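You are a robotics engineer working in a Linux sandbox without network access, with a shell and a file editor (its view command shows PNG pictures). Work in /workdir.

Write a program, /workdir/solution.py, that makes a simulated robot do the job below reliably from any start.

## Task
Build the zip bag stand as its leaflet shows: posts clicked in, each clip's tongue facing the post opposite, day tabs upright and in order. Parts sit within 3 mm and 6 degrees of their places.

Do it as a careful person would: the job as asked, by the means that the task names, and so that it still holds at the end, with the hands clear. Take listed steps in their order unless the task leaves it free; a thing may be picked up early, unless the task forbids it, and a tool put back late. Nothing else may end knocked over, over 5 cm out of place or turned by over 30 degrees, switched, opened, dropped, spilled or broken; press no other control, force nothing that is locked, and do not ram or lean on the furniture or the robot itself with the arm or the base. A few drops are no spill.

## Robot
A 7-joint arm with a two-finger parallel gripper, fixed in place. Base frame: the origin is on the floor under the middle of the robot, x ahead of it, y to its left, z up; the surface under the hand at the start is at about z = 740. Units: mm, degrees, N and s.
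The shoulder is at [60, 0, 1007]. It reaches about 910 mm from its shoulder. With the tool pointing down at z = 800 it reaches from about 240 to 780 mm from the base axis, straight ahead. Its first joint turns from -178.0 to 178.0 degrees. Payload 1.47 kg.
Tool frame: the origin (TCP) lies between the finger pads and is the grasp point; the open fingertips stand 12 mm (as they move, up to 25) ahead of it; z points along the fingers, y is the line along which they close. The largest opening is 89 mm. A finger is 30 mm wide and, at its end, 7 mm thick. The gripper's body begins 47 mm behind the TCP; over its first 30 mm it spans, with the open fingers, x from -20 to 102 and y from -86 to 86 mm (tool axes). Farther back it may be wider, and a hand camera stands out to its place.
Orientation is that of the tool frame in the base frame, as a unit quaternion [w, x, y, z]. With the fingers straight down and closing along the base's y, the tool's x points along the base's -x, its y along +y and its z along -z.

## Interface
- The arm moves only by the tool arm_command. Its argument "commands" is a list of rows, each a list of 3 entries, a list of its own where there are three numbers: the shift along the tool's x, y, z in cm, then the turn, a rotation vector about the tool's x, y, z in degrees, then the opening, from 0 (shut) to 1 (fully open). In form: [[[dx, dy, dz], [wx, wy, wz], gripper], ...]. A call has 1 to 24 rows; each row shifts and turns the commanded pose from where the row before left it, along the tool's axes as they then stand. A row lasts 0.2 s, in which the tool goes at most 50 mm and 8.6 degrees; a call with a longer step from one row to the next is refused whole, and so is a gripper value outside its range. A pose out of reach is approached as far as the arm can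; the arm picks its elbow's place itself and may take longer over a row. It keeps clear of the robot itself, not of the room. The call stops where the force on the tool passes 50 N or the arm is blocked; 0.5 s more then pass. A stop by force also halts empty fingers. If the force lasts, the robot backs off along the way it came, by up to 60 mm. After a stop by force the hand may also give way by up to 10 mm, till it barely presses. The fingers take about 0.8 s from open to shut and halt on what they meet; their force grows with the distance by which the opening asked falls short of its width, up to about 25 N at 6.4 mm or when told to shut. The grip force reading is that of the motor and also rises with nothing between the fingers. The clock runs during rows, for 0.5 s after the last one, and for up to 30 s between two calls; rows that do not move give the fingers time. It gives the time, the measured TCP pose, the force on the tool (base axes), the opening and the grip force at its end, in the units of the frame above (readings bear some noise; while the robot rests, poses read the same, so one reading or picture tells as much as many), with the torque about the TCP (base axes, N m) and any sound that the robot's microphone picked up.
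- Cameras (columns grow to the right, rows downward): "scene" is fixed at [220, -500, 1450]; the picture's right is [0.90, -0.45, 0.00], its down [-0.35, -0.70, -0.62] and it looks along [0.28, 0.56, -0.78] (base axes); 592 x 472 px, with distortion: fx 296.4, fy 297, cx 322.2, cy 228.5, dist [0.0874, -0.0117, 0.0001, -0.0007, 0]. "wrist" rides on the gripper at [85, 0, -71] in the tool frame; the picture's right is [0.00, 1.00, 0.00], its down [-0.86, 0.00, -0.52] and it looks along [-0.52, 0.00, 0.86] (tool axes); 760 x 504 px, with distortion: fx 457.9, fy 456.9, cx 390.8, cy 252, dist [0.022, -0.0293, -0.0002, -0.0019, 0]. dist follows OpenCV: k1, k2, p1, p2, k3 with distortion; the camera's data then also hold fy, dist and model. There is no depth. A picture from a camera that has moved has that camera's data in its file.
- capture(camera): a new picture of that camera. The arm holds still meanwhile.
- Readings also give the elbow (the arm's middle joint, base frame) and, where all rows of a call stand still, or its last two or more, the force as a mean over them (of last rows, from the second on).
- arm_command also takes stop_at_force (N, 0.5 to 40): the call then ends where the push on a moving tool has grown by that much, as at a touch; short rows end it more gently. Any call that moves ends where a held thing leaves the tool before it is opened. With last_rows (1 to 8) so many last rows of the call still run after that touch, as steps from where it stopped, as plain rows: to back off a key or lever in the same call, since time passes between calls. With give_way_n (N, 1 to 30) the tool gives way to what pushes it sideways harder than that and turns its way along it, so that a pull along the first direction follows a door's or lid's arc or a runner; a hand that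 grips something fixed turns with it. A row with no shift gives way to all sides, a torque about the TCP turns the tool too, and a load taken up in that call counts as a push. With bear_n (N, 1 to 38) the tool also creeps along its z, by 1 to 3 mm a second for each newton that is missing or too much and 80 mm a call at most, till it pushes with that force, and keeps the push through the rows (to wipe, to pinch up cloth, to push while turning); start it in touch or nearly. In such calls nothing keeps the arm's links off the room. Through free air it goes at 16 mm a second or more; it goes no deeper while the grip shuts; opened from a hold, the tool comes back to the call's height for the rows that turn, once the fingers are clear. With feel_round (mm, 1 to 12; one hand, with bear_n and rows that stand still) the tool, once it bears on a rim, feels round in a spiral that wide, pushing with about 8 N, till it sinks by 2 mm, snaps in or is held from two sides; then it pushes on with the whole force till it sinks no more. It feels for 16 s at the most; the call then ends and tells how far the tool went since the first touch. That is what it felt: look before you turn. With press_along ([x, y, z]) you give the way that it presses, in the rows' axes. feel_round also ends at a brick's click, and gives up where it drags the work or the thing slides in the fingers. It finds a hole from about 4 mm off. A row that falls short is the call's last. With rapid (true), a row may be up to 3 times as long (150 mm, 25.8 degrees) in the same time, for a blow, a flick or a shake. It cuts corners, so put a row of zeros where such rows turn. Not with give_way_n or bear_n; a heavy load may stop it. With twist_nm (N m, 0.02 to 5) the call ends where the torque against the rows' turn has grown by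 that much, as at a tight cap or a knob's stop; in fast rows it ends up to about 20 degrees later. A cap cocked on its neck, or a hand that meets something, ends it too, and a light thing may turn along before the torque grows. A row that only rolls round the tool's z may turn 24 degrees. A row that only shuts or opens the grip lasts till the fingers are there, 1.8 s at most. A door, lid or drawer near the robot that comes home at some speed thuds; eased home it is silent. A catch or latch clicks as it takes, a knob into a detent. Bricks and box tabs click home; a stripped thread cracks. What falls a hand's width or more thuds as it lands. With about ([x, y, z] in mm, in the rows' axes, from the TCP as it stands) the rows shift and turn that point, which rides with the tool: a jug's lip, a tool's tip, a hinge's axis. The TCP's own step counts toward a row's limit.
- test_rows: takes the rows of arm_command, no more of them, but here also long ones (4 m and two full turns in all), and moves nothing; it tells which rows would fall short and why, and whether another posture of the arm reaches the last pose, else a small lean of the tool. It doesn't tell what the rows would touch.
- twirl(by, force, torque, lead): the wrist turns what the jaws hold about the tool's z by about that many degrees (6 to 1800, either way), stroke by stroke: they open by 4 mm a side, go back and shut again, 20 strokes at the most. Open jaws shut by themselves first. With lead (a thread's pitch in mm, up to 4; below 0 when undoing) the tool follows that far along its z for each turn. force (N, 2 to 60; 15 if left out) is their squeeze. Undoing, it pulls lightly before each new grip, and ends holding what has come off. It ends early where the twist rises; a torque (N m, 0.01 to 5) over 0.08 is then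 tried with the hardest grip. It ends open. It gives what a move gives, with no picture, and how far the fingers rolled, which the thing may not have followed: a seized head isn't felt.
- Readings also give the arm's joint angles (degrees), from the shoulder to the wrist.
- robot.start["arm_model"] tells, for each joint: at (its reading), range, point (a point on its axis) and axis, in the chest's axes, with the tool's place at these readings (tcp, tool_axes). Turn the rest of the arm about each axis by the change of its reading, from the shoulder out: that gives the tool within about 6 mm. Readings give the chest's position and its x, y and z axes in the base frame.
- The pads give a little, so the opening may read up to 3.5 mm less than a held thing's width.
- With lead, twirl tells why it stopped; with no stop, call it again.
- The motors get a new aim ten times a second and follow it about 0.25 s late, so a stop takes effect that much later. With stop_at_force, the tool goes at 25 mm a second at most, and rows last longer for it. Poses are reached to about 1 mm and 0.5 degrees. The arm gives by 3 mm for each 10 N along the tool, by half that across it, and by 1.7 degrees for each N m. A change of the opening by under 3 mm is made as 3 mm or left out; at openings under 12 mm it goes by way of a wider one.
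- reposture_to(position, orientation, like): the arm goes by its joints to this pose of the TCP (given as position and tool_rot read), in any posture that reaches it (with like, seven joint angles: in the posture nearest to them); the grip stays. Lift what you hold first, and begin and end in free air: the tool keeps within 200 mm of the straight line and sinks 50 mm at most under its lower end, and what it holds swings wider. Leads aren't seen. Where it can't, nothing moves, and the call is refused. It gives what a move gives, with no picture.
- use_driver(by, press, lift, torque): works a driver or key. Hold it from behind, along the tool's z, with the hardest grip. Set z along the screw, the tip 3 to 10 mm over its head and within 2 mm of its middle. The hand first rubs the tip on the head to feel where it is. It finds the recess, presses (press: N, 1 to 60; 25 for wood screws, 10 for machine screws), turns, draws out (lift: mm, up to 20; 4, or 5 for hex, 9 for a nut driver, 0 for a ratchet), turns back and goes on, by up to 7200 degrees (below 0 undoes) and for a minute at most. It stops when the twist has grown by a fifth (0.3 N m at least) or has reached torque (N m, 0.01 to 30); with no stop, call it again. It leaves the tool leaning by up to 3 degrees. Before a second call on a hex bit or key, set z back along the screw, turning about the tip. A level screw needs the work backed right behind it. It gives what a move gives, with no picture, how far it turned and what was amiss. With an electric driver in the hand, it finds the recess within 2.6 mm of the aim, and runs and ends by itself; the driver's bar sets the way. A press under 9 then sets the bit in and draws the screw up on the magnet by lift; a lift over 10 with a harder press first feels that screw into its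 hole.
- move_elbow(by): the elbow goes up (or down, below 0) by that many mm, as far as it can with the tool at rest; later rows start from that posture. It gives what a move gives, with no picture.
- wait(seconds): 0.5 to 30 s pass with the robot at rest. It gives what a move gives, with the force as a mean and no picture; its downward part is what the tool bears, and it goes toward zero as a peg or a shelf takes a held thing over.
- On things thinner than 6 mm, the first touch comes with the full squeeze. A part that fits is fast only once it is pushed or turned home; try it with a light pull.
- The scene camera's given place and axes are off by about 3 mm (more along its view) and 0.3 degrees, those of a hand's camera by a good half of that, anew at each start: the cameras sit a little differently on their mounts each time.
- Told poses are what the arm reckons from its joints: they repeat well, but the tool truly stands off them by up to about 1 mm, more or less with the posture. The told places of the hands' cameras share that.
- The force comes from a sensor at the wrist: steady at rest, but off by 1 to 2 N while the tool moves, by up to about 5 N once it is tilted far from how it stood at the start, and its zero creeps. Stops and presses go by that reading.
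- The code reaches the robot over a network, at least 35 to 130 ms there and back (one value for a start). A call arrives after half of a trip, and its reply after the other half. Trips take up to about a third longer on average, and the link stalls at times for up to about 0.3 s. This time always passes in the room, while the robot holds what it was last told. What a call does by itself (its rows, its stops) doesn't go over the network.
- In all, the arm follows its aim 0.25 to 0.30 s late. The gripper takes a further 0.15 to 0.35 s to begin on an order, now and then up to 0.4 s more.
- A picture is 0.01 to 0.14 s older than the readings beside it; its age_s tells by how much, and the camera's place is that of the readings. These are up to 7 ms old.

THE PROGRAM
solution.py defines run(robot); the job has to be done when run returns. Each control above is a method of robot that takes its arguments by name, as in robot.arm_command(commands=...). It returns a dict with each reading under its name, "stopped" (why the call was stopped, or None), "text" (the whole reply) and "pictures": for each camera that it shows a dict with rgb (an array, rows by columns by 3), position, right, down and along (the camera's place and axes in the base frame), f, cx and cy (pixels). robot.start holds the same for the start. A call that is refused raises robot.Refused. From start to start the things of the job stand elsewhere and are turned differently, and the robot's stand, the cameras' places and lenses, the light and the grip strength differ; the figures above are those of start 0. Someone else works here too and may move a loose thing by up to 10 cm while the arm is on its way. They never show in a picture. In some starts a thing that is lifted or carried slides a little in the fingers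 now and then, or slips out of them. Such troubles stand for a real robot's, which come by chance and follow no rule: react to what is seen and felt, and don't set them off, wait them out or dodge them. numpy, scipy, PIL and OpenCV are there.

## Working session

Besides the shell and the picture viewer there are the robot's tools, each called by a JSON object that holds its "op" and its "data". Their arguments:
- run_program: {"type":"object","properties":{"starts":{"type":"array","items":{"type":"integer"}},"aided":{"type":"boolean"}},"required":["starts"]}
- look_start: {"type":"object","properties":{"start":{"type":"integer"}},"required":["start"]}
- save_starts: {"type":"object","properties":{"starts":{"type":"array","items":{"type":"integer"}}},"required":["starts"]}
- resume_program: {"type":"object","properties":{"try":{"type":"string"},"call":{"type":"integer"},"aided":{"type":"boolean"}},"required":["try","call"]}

Start 0 reads:
time_s: 0.0
position: [458.3, 64.0, 1019.7]
tool_rot: [0.0, 0.001, 1.0, -0.001]
wrist_force: [0.0, 0.0, 0.0]
moment: [0.0, 0.0, 0.0]
width: 88.8
gripper_force: 0.1
joint angles: [91.9, -43.7, -62.1, 120.5, -37.9, 85.0, -137.9]
elbow: [112.9, -182.9, 1236.0]
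chest position: [-0.1, -0.0, 1007.0]
chest axes: [[1.0, 0.0004, 0.0], [-0.0004, 1.0, 0.0], [0.0, 0.0, 1.0]]
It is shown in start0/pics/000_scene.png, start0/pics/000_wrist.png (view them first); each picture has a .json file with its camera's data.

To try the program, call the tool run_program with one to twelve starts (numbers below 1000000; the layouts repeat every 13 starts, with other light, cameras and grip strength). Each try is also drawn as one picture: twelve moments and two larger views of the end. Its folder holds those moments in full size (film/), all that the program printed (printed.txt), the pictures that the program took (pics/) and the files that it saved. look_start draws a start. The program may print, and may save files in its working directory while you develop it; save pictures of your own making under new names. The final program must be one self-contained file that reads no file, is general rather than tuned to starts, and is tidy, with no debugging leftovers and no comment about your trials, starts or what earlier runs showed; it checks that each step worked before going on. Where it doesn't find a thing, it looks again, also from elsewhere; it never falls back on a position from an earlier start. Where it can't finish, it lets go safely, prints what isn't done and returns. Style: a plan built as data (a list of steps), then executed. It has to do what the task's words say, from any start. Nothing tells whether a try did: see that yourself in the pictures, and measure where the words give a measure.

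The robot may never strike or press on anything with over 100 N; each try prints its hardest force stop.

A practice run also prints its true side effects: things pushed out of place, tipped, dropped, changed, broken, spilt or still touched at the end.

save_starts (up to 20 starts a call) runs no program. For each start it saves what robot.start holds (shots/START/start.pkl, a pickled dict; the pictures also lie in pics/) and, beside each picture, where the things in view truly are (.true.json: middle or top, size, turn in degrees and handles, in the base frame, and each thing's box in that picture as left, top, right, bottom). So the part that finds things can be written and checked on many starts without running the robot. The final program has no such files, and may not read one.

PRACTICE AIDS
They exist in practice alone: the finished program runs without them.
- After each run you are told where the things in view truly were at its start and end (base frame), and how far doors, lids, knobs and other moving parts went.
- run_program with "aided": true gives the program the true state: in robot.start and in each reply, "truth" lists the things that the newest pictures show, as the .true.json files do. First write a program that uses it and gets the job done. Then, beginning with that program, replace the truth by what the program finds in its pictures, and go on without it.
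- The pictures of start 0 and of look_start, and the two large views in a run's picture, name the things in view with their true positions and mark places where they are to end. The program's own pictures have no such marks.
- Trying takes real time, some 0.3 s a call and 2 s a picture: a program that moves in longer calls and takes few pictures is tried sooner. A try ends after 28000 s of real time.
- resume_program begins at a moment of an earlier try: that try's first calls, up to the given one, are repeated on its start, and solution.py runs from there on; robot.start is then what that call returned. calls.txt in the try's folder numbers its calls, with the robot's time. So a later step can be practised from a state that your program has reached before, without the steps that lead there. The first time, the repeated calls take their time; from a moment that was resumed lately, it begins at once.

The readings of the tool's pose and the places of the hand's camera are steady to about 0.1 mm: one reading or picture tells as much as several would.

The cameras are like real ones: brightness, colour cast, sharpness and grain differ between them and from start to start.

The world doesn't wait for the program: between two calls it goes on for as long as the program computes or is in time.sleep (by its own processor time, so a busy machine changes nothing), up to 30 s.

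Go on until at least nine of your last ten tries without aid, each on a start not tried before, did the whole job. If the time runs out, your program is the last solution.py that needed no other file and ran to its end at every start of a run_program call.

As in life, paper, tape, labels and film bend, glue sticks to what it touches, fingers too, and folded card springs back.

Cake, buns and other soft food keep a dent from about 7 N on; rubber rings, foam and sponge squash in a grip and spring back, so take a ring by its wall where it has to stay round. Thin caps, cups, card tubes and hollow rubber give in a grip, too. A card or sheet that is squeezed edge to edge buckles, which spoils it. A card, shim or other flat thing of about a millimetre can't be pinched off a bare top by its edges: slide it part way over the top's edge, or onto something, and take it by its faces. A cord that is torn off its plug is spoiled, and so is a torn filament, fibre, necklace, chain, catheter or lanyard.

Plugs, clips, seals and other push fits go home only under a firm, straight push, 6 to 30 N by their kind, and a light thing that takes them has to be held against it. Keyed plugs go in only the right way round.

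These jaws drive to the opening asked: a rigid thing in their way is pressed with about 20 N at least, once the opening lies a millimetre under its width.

```bash
cd /workdir; ls -laR . | head -50; cat start0/pics/*.json; nproc; free -g; python3 -c "import cv2, scipy, numpy; print(cv2.__version__, scipy.__version__, numpy.__version__)"
```

```text
.:
total 16
drwxr-xr-x  4 agent agent 4096 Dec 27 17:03 .
drwxr-xr-x 22 root  root  4096 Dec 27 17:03 ..
drwxr-xr-x  2 agent agent 4096 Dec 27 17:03 pics
drwxr-xr-x  3 agent agent 4096 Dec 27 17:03 start0

./pics:
total 8
drwxr-xr-x 2 agent agent 4096 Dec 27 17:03 .
drwxr-xr-x 4 agent agent 4096 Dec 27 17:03 ..

./start0:
total 12
drwxr-xr-x 3 agent agent 4096 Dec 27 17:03 .
drwxr-xr-x 4 agent agent 4096 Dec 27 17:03 ..
drwxr-xr-x 2 agent agent 4096 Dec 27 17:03 pics

./start0/pics:
total 916
drwxr-xr-x 2 agent agent   4096 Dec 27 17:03 .
drwxr-xr-x 3 agent agent   4096 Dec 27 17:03 ..
-rw-r--r-- 1 agent agent    273 Jan  1  1970 000_scene.json
-rw-r--r-- 1 agent agent 431044 Jan  1  1970 000_scene.png
-rw-r--r-- 1 agent agent    270 Jan  1  1970 000_wrist.json
-rw-r--r-- 1 agent agent 484532 Jan  1  1970 000_wrist.png
{"position": [220.0, -500.0, 1450.0], "right": [0.8952, -0.4457, 0.0], "down": [-0.349, -0.7009, -0.6221], "along": [0.2773, 0.5569, -0.783], "f": 296.4, "cx": 322.2, "cy": 228.5, "fy": 297.0, "dist": [0.0874, -0.0117, 0.0001, -0.0007, 0], "model": "radial", "age_s": 0.09}{"position": [373.7, 64.6, 1090.3], "right": [0.003, 1.0, -0.0005], "down": [0.8566, -0.0023, 0.5161], "along": [0.5161, -0.002, -0.8566], "f": 457.9, "cx": 390.8, "cy": 252.0, "fy": 456.9, "dist": [0.022, -0.0293, -0.0002, -0.0019, 0], "model": "radial", "age_s": 0.05}2
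               total        used        free      shared  buff/cache   available
Mem:               3           0           3           0           0           3
Swap:              0           0           0
4.12.0 1.16.1 2.3.5
```

View /workdir/start0/pics/000_scene.png

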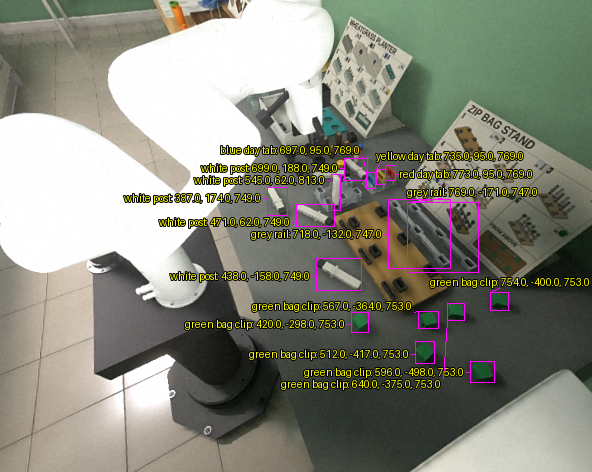

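View /workdir/start0/pics/000_wrist.png

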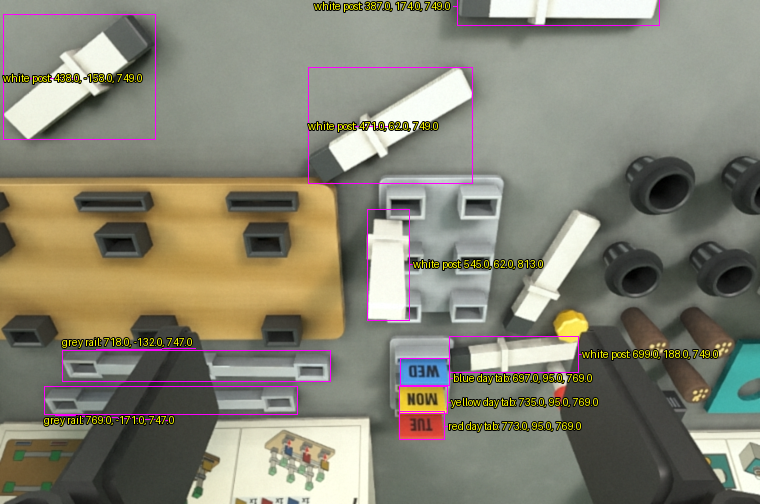

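{"op": "save_starts", "data": {"starts": [0,1,2,3,4,5,6,7,8,9,10,11,12]}}

```text
shots/0: start.pkl, pics/000_scene.true.json, pics/000_wrist.true.json
shots/1: start.pkl, pics/000_scene.true.json, pics/000_wrist.true.json
shots/2: start.pkl, pics/000_scene.true.json, pics/000_wrist.true.json
shots/3: start.pkl, pics/000_scene.true.json, pics/000_wrist.true.json
shots/4: start.pkl, pics/000_scene.true.json, pics/000_wrist.true.json
shots/5: start.pkl, pics/000_scene.true.json, pics/000_wrist.true.json
shots/6: start.pkl, pics/000_scene.true.json, pics/000_wrist.true.json
shots/7: start.pkl, pics/000_scene.true.json, pics/000_wrist.true.json
shots/8: start.pkl, pics/000_scene.true.json, pics/000_wrist.true.json
shots/9: start.pkl, pics/000_scene.true.json, pics/000_wrist.true.json
shots/10: start.pkl, pics/000_scene.true.json, pics/000_wrist.true.json
shots/11: start.pkl, pics/000_scene.true.json, pics/000_wrist.true.json
shots/12: start.pkl, pics/000_scene.true.json, pics/000_wrist.true.json
```

```bash
cd /workdir; ls -R shots/0; cat shots/0/pics/000_scene.true.json; echo; cat shots/0/pics/000_wrist.true.json; python3 -c "
import pickle
d=pickle.load(open('shots/0/start.pkl','rb'))
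for k,v in d.items():
    if k=='pictures':
        for c,p in v.items():
            print(c,{kk:(vv if kk!='rgb' else vv.shape) for kk,vv in p.items()})
    else: print(k,v)
"
```

```text
shots/0:
pics
start.pkl

shots/0/pics:
000_scene.json
000_scene.png
000_scene.true.json
000_wrist.json
000_wrist.png
000_wrist.true.json
{"time_s": 0.0, "things": [{"name": "grey rail", "centre": [718.0, -132.0, 747.0], "size": [264.0, 24.0, 14.0], "yaw": -91.0, "tilt": 0, "foot_top_z": [740.0, 754.0], "box": [388, 199, 450, 268]}, {"name": "grey rail", "centre": [769.0, -171.0, 747.0], "size": [264.0, 24.0, 14.0], "yaw": -89.0, "tilt": 0, "foot_top_z": [740.0, 754.0], "box": [407, 202, 478, 272]}, {"name": "green bag clip", "centre": [567.0, -364.0, 753.0], "size": [29.0, 27.0, 27.0], "yaw": -13.0, "tilt": 0, "foot_top_z": [740.0, 767.0], "box": [418, 311, 438, 328]}, {"name": "green bag clip", "centre": [754.0, -400.0, 753.0], "size": [29.0, 27.0, 27.0], "yaw": 47.0, "tilt": 0, "foot_top_z": [740.0, 767.0], "box": [490, 292, 508, 310]}, {"name": "green bag clip", "centre": [596.0, -498.0, 753.0], "size": [29.0, 27.0, 27.0], "yaw": -105.0, "tilt": 0, "foot_top_z": [740.0, 767.0], "box": [470, 361, 494, 382]}, {"name": "green bag clip", "centre": [640.0, -375.0, 753.0], "size": [29.0, 27.0, 27.0], "yaw": 146.0, "tilt": 0, "foot_top_z": [740.0, 767.0], "box": [447, 303, 464, 320]}, {"name": "green bag clip", "centre": [512.0, -417.0, 753.0], "size": [29.0, 27.0, 27.0], "yaw": -169.0, "tilt": 0, "foot_top_z": [740.0, 767.0], "box": [415, 341, 434, 363]}, {"name": "green bag clip", "centre": [420.0, -298.0, 753.0], "size": [29.0, 27.0, 27.0], "yaw": 96.0, "tilt": 0, "foot_top_z": [740.0, 767.0], "box": [351, 312, 368, 332]}, {"name": "yellow day tab", "centre": [735.0, 95.0, 769.0], "size":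 [45.0, 4.0, 46.0], "yaw": -90.0, "tilt": 0, "foot_top_z": [746.0, 792.0], "box": [376, 169, 385, 184]}, {"name": "red day tab", "centre": [773.0, 95.0, 769.0], "size": [45.0, 4.0, 46.0], "yaw": -90.0, "tilt": 0, "foot_top_z": [746.0, 792.0], "box": [385, 165, 395, 180]}, {"name": "blue day tab", "centre": [697.0, 95.0, 769.0], "size": [45.0, 4.0, 46.0], "yaw": -90.0, "tilt": 0, "foot_top_z": [746.0, 792.0], "box": [366, 172, 375, 188]}, {"name": "white post", "centre": [699.0, 188.0, 749.0], "size": [30.0, 18.0, 130.0], "yaw": -174.0, "tilt": 93, "foot_top_z": [737.0, 761.0], "box": [344, 158, 367, 180]}, {"name": "white post", "centre": [471.0, 62.0, 749.0], "size": [30.0, 18.0, 130.0], "yaw": -150.0, "tilt": 92, "foot_top_z": [737.0, 760.0], "box": [296, 204, 334, 226]}, {"name": "white post", "centre": [545.0, 62.0, 813.0], "size": [30.0, 18.0, 130.0], "yaw": 87.0, "tilt": 0, "foot_top_z": [748.0, 878.0], "box": [331, 174, 340, 210]}, {"name": "white post", "centre": [387.0, 174.0, 749.0], "size": [30.0, 18.0, 130.0], "yaw": 180.0, "tilt": 92, "foot_top_z": [737.0, 760.0], "box": [267, 187, 287, 215]}, {"name": "white post", "centre": [438.0, -158.0, 749.0], "size": [30.0, 18.0, 130.0], "yaw": 30.0, "tilt": 92, "foot_top_z": [737.0, 760.0], "box": [316, 258, 361, 290]}]}
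{"time_s": 0.0, "things": [{"name": "grey rail", "centre": [718.0, -132.0, 747.0], "size": [264.0, 24.0, 14.0], "yaw": -91.0, "tilt": 0, "foot_top_z": [740.0, 754.0], "box": [62, 350, 330, 381]}, {"name": "grey rail", "centre": [769.0, -171.0, 747.0], "size": [264.0, 24.0, 14.0], "yaw": -89.0, "tilt": 0, "foot_top_z": [740.0, 754.0], "box": [44, 386, 297, 414]}, {"name": "green bag clip", "centre": [567.0, -364.0, 753.0], "size": [29.0, 27.0, 27.0], "yaw": -13.0, "tilt": 0, "foot_top_z": [740.0, 767.0]}, {"name": "green bag clip", "centre": [754.0, -400.0, 753.0], "size": [29.0, 27.0, 27.0], "yaw": 47.0, "tilt": 0, "foot_top_z": [740.0, 767.0]}, {"name": "green bag clip", "centre": [596.0, -498.0, 753.0], "size": [29.0, 27.0, 27.0], "yaw": -105.0, "tilt": 0, "foot_top_z": [740.0, 767.0]}, {"name": "green bag clip", "centre": [640.0, -375.0, 753.0], "size": [29.0, 27.0, 27.0], "yaw": 146.0, "tilt": 0, "foot_top_z": [740.0, 767.0]}, {"name": "green bag clip", "centre": [512.0, -417.0, 753.0], "size": [29.0, 27.0, 27.0], "yaw": -169.0, "tilt": 0, "foot_top_z": [740.0, 767.0]}, {"name": "green bag clip", "centre": [420.0, -298.0, 753.0], "size": [29.0, 27.0, 27.0], "yaw": 96.0, "tilt": 0, "foot_top_z": [740.0, 767.0]}, {"name": "yellow day tab", "centre": [735.0, 95.0, 769.0], "size": [45.0, 4.0, 46.0], "yaw": -90.0, "tilt": 0, "foot_top_z": [746.0, 792.0], "box": [399, 386, 447, 413]}, {"name": "red day tab", "centre": [773.0, 95.0, 769.0], "size": [45.0, 4.0, 46.0], "yaw": -90.0, "tilt": 0, "foot_top_z": [746.0, 792.0], "box": [399, 411, 444, 439]}, {"name": "blue day tab", "centre": [697.0, 95.0, 769.0], "size": [45.0, 4.0, 46.0], "yaw": -90.0, "tilt": 0, "foot_top_z": [746.0, 792.0], "box": [400, 358, 449, 385]}, {"name": "white post", "centre": [699.0, 188.0, 749.0], "size":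 [30.0, 18.0, 130.0], "yaw": -174.0, "tilt": 93, "foot_top_z": [737.0, 761.0], "box": [449, 336, 578, 372]}, {"name": "white post", "centre": [471.0, 62.0, 749.0], "size": [30.0, 18.0, 130.0], "yaw": -150.0, "tilt": 92, "foot_top_z": [737.0, 760.0], "box": [308, 67, 472, 183]}, {"name": "white post", "centre": [545.0, 62.0, 813.0], "size": [30.0, 18.0, 130.0], "yaw": 87.0, "tilt": 0, "foot_top_z": [748.0, 878.0], "box": [367, 209, 409, 320]}, {"name": "white post", "centre": [387.0, 174.0, 749.0], "size": [30.0, 18.0, 130.0], "yaw": 180.0, "tilt": 92, "foot_top_z": [737.0, 760.0], "box": [457, -9, 659, 25]}, {"name": "white post", "centre": [438.0, -158.0, 749.0], "size": [30.0, 18.0, 130.0], "yaw": 30.0, "tilt": 92, "foot_top_z": [737.0, 760.0], "box": [3, 14, 155, 139]}]}stopped None
text time_s: 0.0
position: [458.3, 64.0, 1019.7]
tool_rot: [0.0, 0.001, 1.0, -0.001]
wrist_force: [0.0, 0.0, 0.0]
moment: [0.0, 0.0, 0.0]
width: 88.8
gripper_force: 0.1
joint angles: [91.9, -43.7, -62.1, 120.5, -37.9, 85.0, -137.9]
elbow: [112.9, -182.9, 1236.0]
chest position: [-0.1, -0.0, 1007.0]
chest axes: [[1.0, 0.0004, 0.0], [-0.0004, 1.0, 0.0], [0.0, 0.0, 1.0]]
time_s 0.0
position [458.3, 64.0, 1019.7]
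tool_rot [0.0, 0.001, 1.0, -0.001]
wrist_force [0.0, 0.0, 0.0]
moment [0.0, 0.0, 0.0]
width 88.8
gripper_force 0.1
joint angles [91.9, -43.7, -62.1, 120.5, -37.9, 85.0, -137.9]
elbow [112.9, -182.9, 1236.0]
chest position [-0.1, -0.0, 1007.0]
chest axes [[1.0, 0.0004, 0.0], [-0.0004, 1.0, 0.0], [0.0, 0.0, 1.0]]
scene {'position': array([ 220., -500., 1450.]), 'right': array([ 0.8952, -0.4457,  0.    ]), 'down': array([-0.349 , -0.7009, -0.6221]), 'along': array([ 0.2773,  0.5569, -0.783 ]), 'f': 296.4, 'cx': 322.2, 'cy': 228.5, 'fy': 297.0, 'dist': array([ 0.0874, -0.0117,  0.0001, -0.0007,  0.    ]), 'model': 'radial', 'age_s': 0.09, 'rgb': (472, 592, 3)}
wrist {'position': array([ 373.7,   64.6, 1090.3]), 'right': array([ 3.e-03,  1.e+00, -5.e-04]), 'down': array([ 0.8566, -0.0023,  0.5161]), 'along': array([ 0.5161, -0.002 , -0.8566]), 'f': 457.9, 'cx': 390.8, 'cy': 252.0, 'fy': 456.9, 'dist': array([ 0.022 , -0.0293, -0.0002, -0.0019,  0.    ]), 'model': 'radial', 'age_s': 0.05, 'rgb': (504, 760, 3)}
arm_model {'at': [91.88, -43.68, -62.14, 120.47, -37.89, 84.97, -137.88], 'range': [[-175.0, 175.0], [-116.0, 118.0], [-175.0, 175.0], [-3.0, 181.0], [-175.0, 175.0], [-95.0, 178.0], [-175.0, 175.0]], 'point': [[60.0, 0.0, 0.0], [60.0, 0.0, 0.0], [66.6, -202.2, 211.9], [112.4, -183.0, 228.8], [401.9, 13.5, 259.5], [401.9, 13.5, 259.5], [458.4, 64.1, 162.4]], 'axis': [[0.0, 0.0, 1.0], [-0.9995, -0.0328, 0.0], [0.0226, -0.6903, 0.7232], [-0.4881, 0.6237, 0.6106], [0.7405, 0.6662, -0.0886], [-0.6689, 0.7434, -0.0015], [0.0003, -0.0017, -1.0]], 'slides': [False, False, False, False, False, False, False], 'tcp': [458.4, 63.9, 12.6], 'tool_axes': [[-1.0, 0.0025, -0.0003], [0.0025, 1.0, -0.0017], [0.0003, -0.0017, -1.0]]}
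```

```bash
cd /workdir; mkdir -p tmp; cat > /workdir/tmp/crop.py <<'E'
import sys,cv2
# usage: crop.py in x0 y0 x1 y1 scale out
im=cv2.imread(sys.argv[1]); x0,y0,x1,y1=map(int,sys.argv[2:6]); s=float(sys.argv[6])
cv2.imwrite(sys.argv[7],cv2.resize(im[y0:y1,x0:x1],None,fx=s,fy=s,interpolation=cv2.INTER_CUBIC))
E
python3 tmp/crop.py shots/0/pics/000_scene.png 230 0 592 400 3.5 tmp/a.png; python3 tmp/crop.py shots/0/pics/000_wrist.png 0 0 760 504 2 tmp/b.png
```

```text
(no output)
```

View /workdir/tmp/a.png

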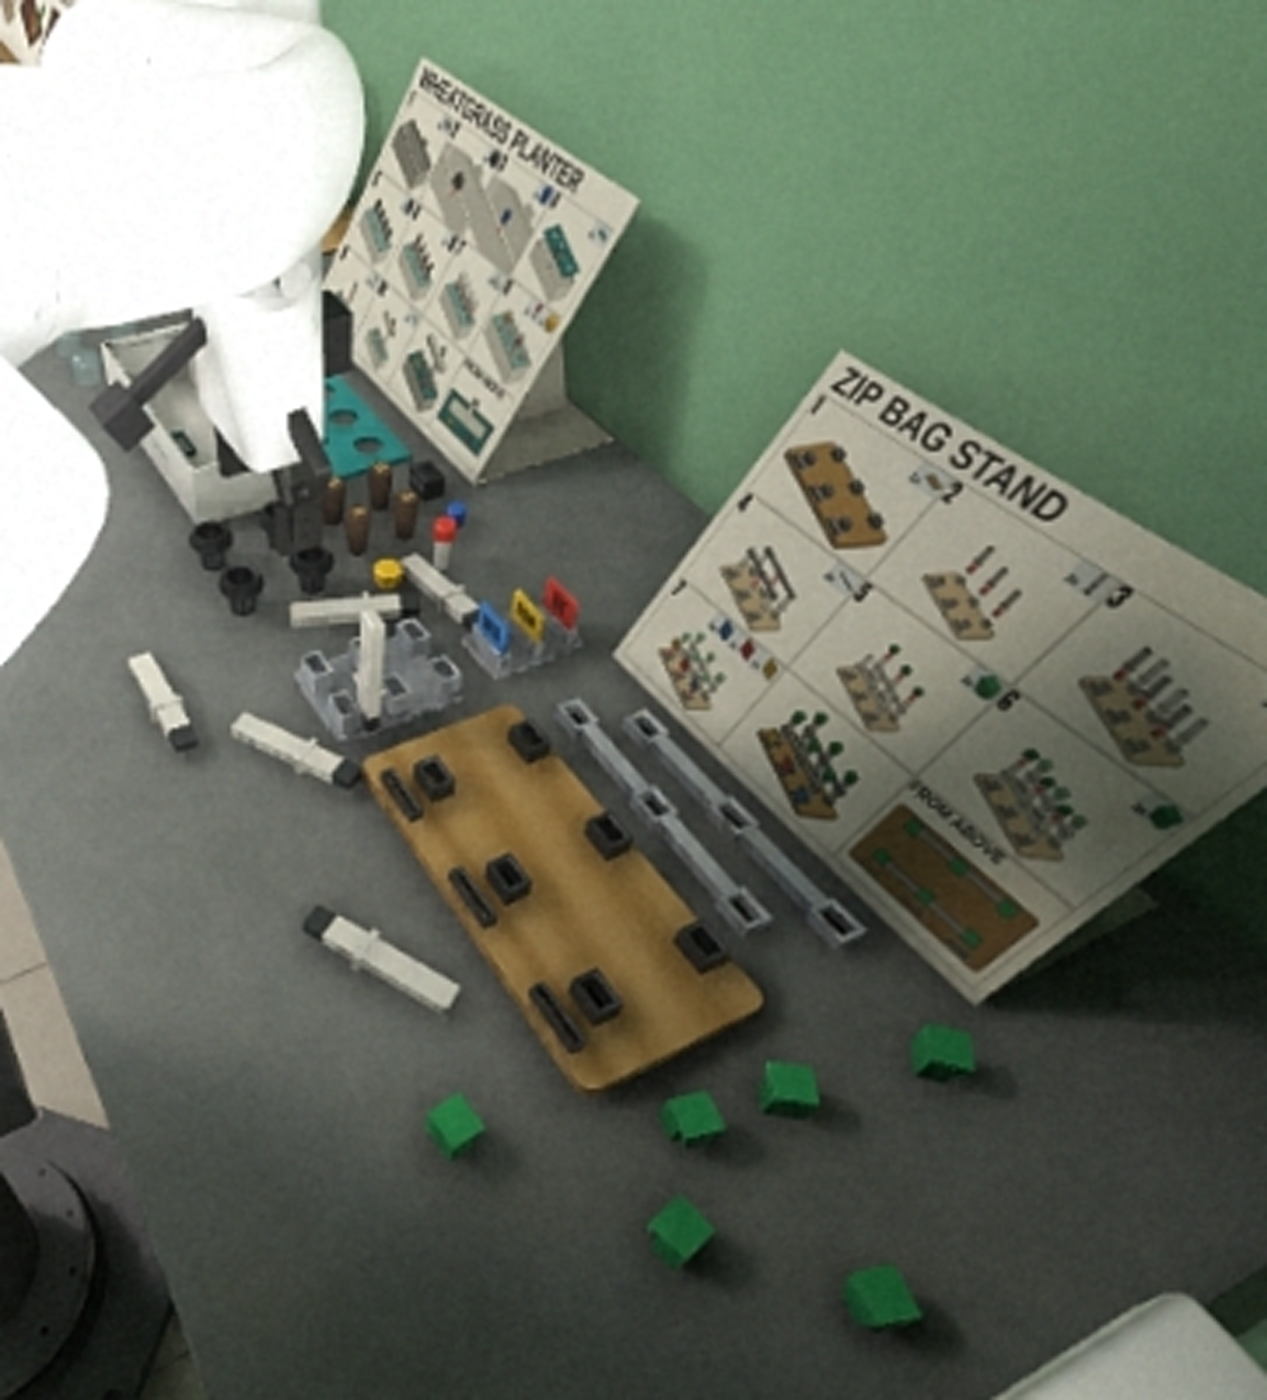

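View /workdir/tmp/b.png

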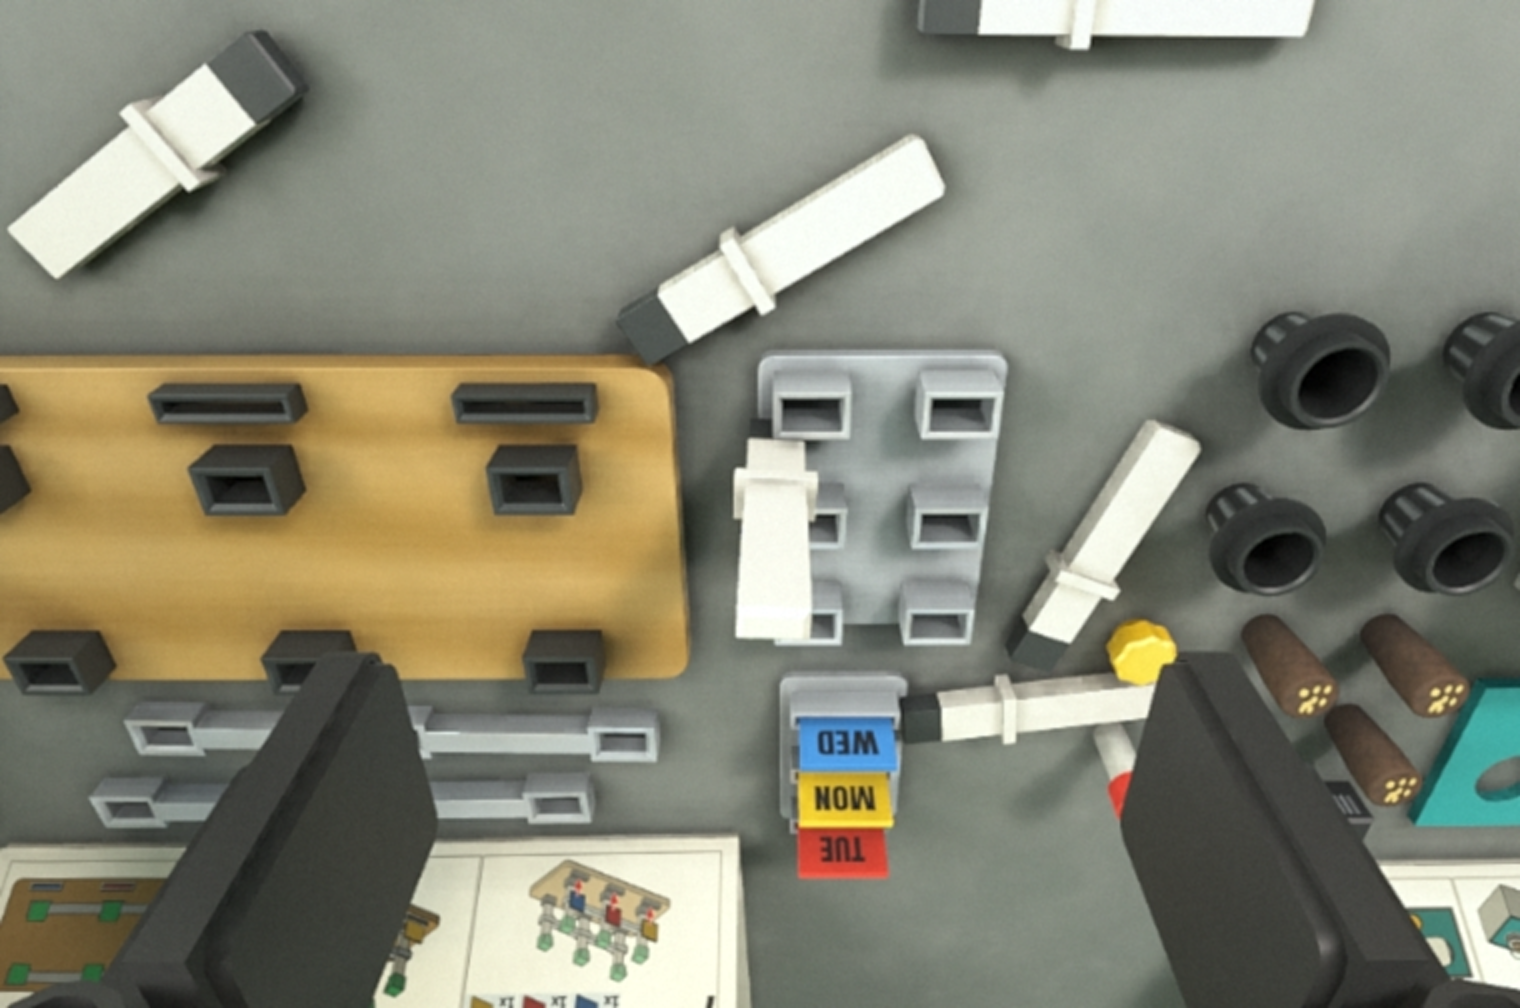

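```bash
cd /workdir; python3 - <<'E'
import cv2,numpy as np
ims=[cv2.imread(f'shots/{i}/pics/000_scene.png') for i in range(13)]
print([i.shape for i in ims])
ims=[cv2.resize(i,(592,472)) for i in ims]
cv2.imwrite('tmp/a.png',np.vstack([np.hstack(ims[1+3*r:4+3*r]) for r in range(2)]))
cv2.imwrite('tmp/b.png',np.vstack([np.hstack(ims[7+3*r:10+3*r]) for r in range(2)]))
ims=[cv2.imread(f'shots/{i}/pics/000_wrist.png') for i in range(13)]
print([i.shape for i in ims])
ims=[cv2.resize(i,(570,378)) for i in ims]
cv2.imwrite('tmp/c.png',np.vstack([np.hstack(ims[1+3*r:4+3*r]) for r in range(4)]))
E
```

```text
[(472, 592, 3), (472, 592, 3), (472, 592, 3), (472, 592, 3), (472, 592, 3), (472, 592, 3), (472, 592, 3), (472, 592, 3), (472, 592, 3), (472, 592, 3), (472, 592, 3), (472, 592, 3), (472, 592, 3)]
[(504, 760, 3), (504, 760, 3), (504, 760, 3), (504, 760, 3), (504, 760, 3), (504, 760, 3), (504, 760, 3), (504, 760, 3), (504, 760, 3), (504, 760, 3), (504, 760, 3), (504, 760, 3), (504, 760, 3)]
```

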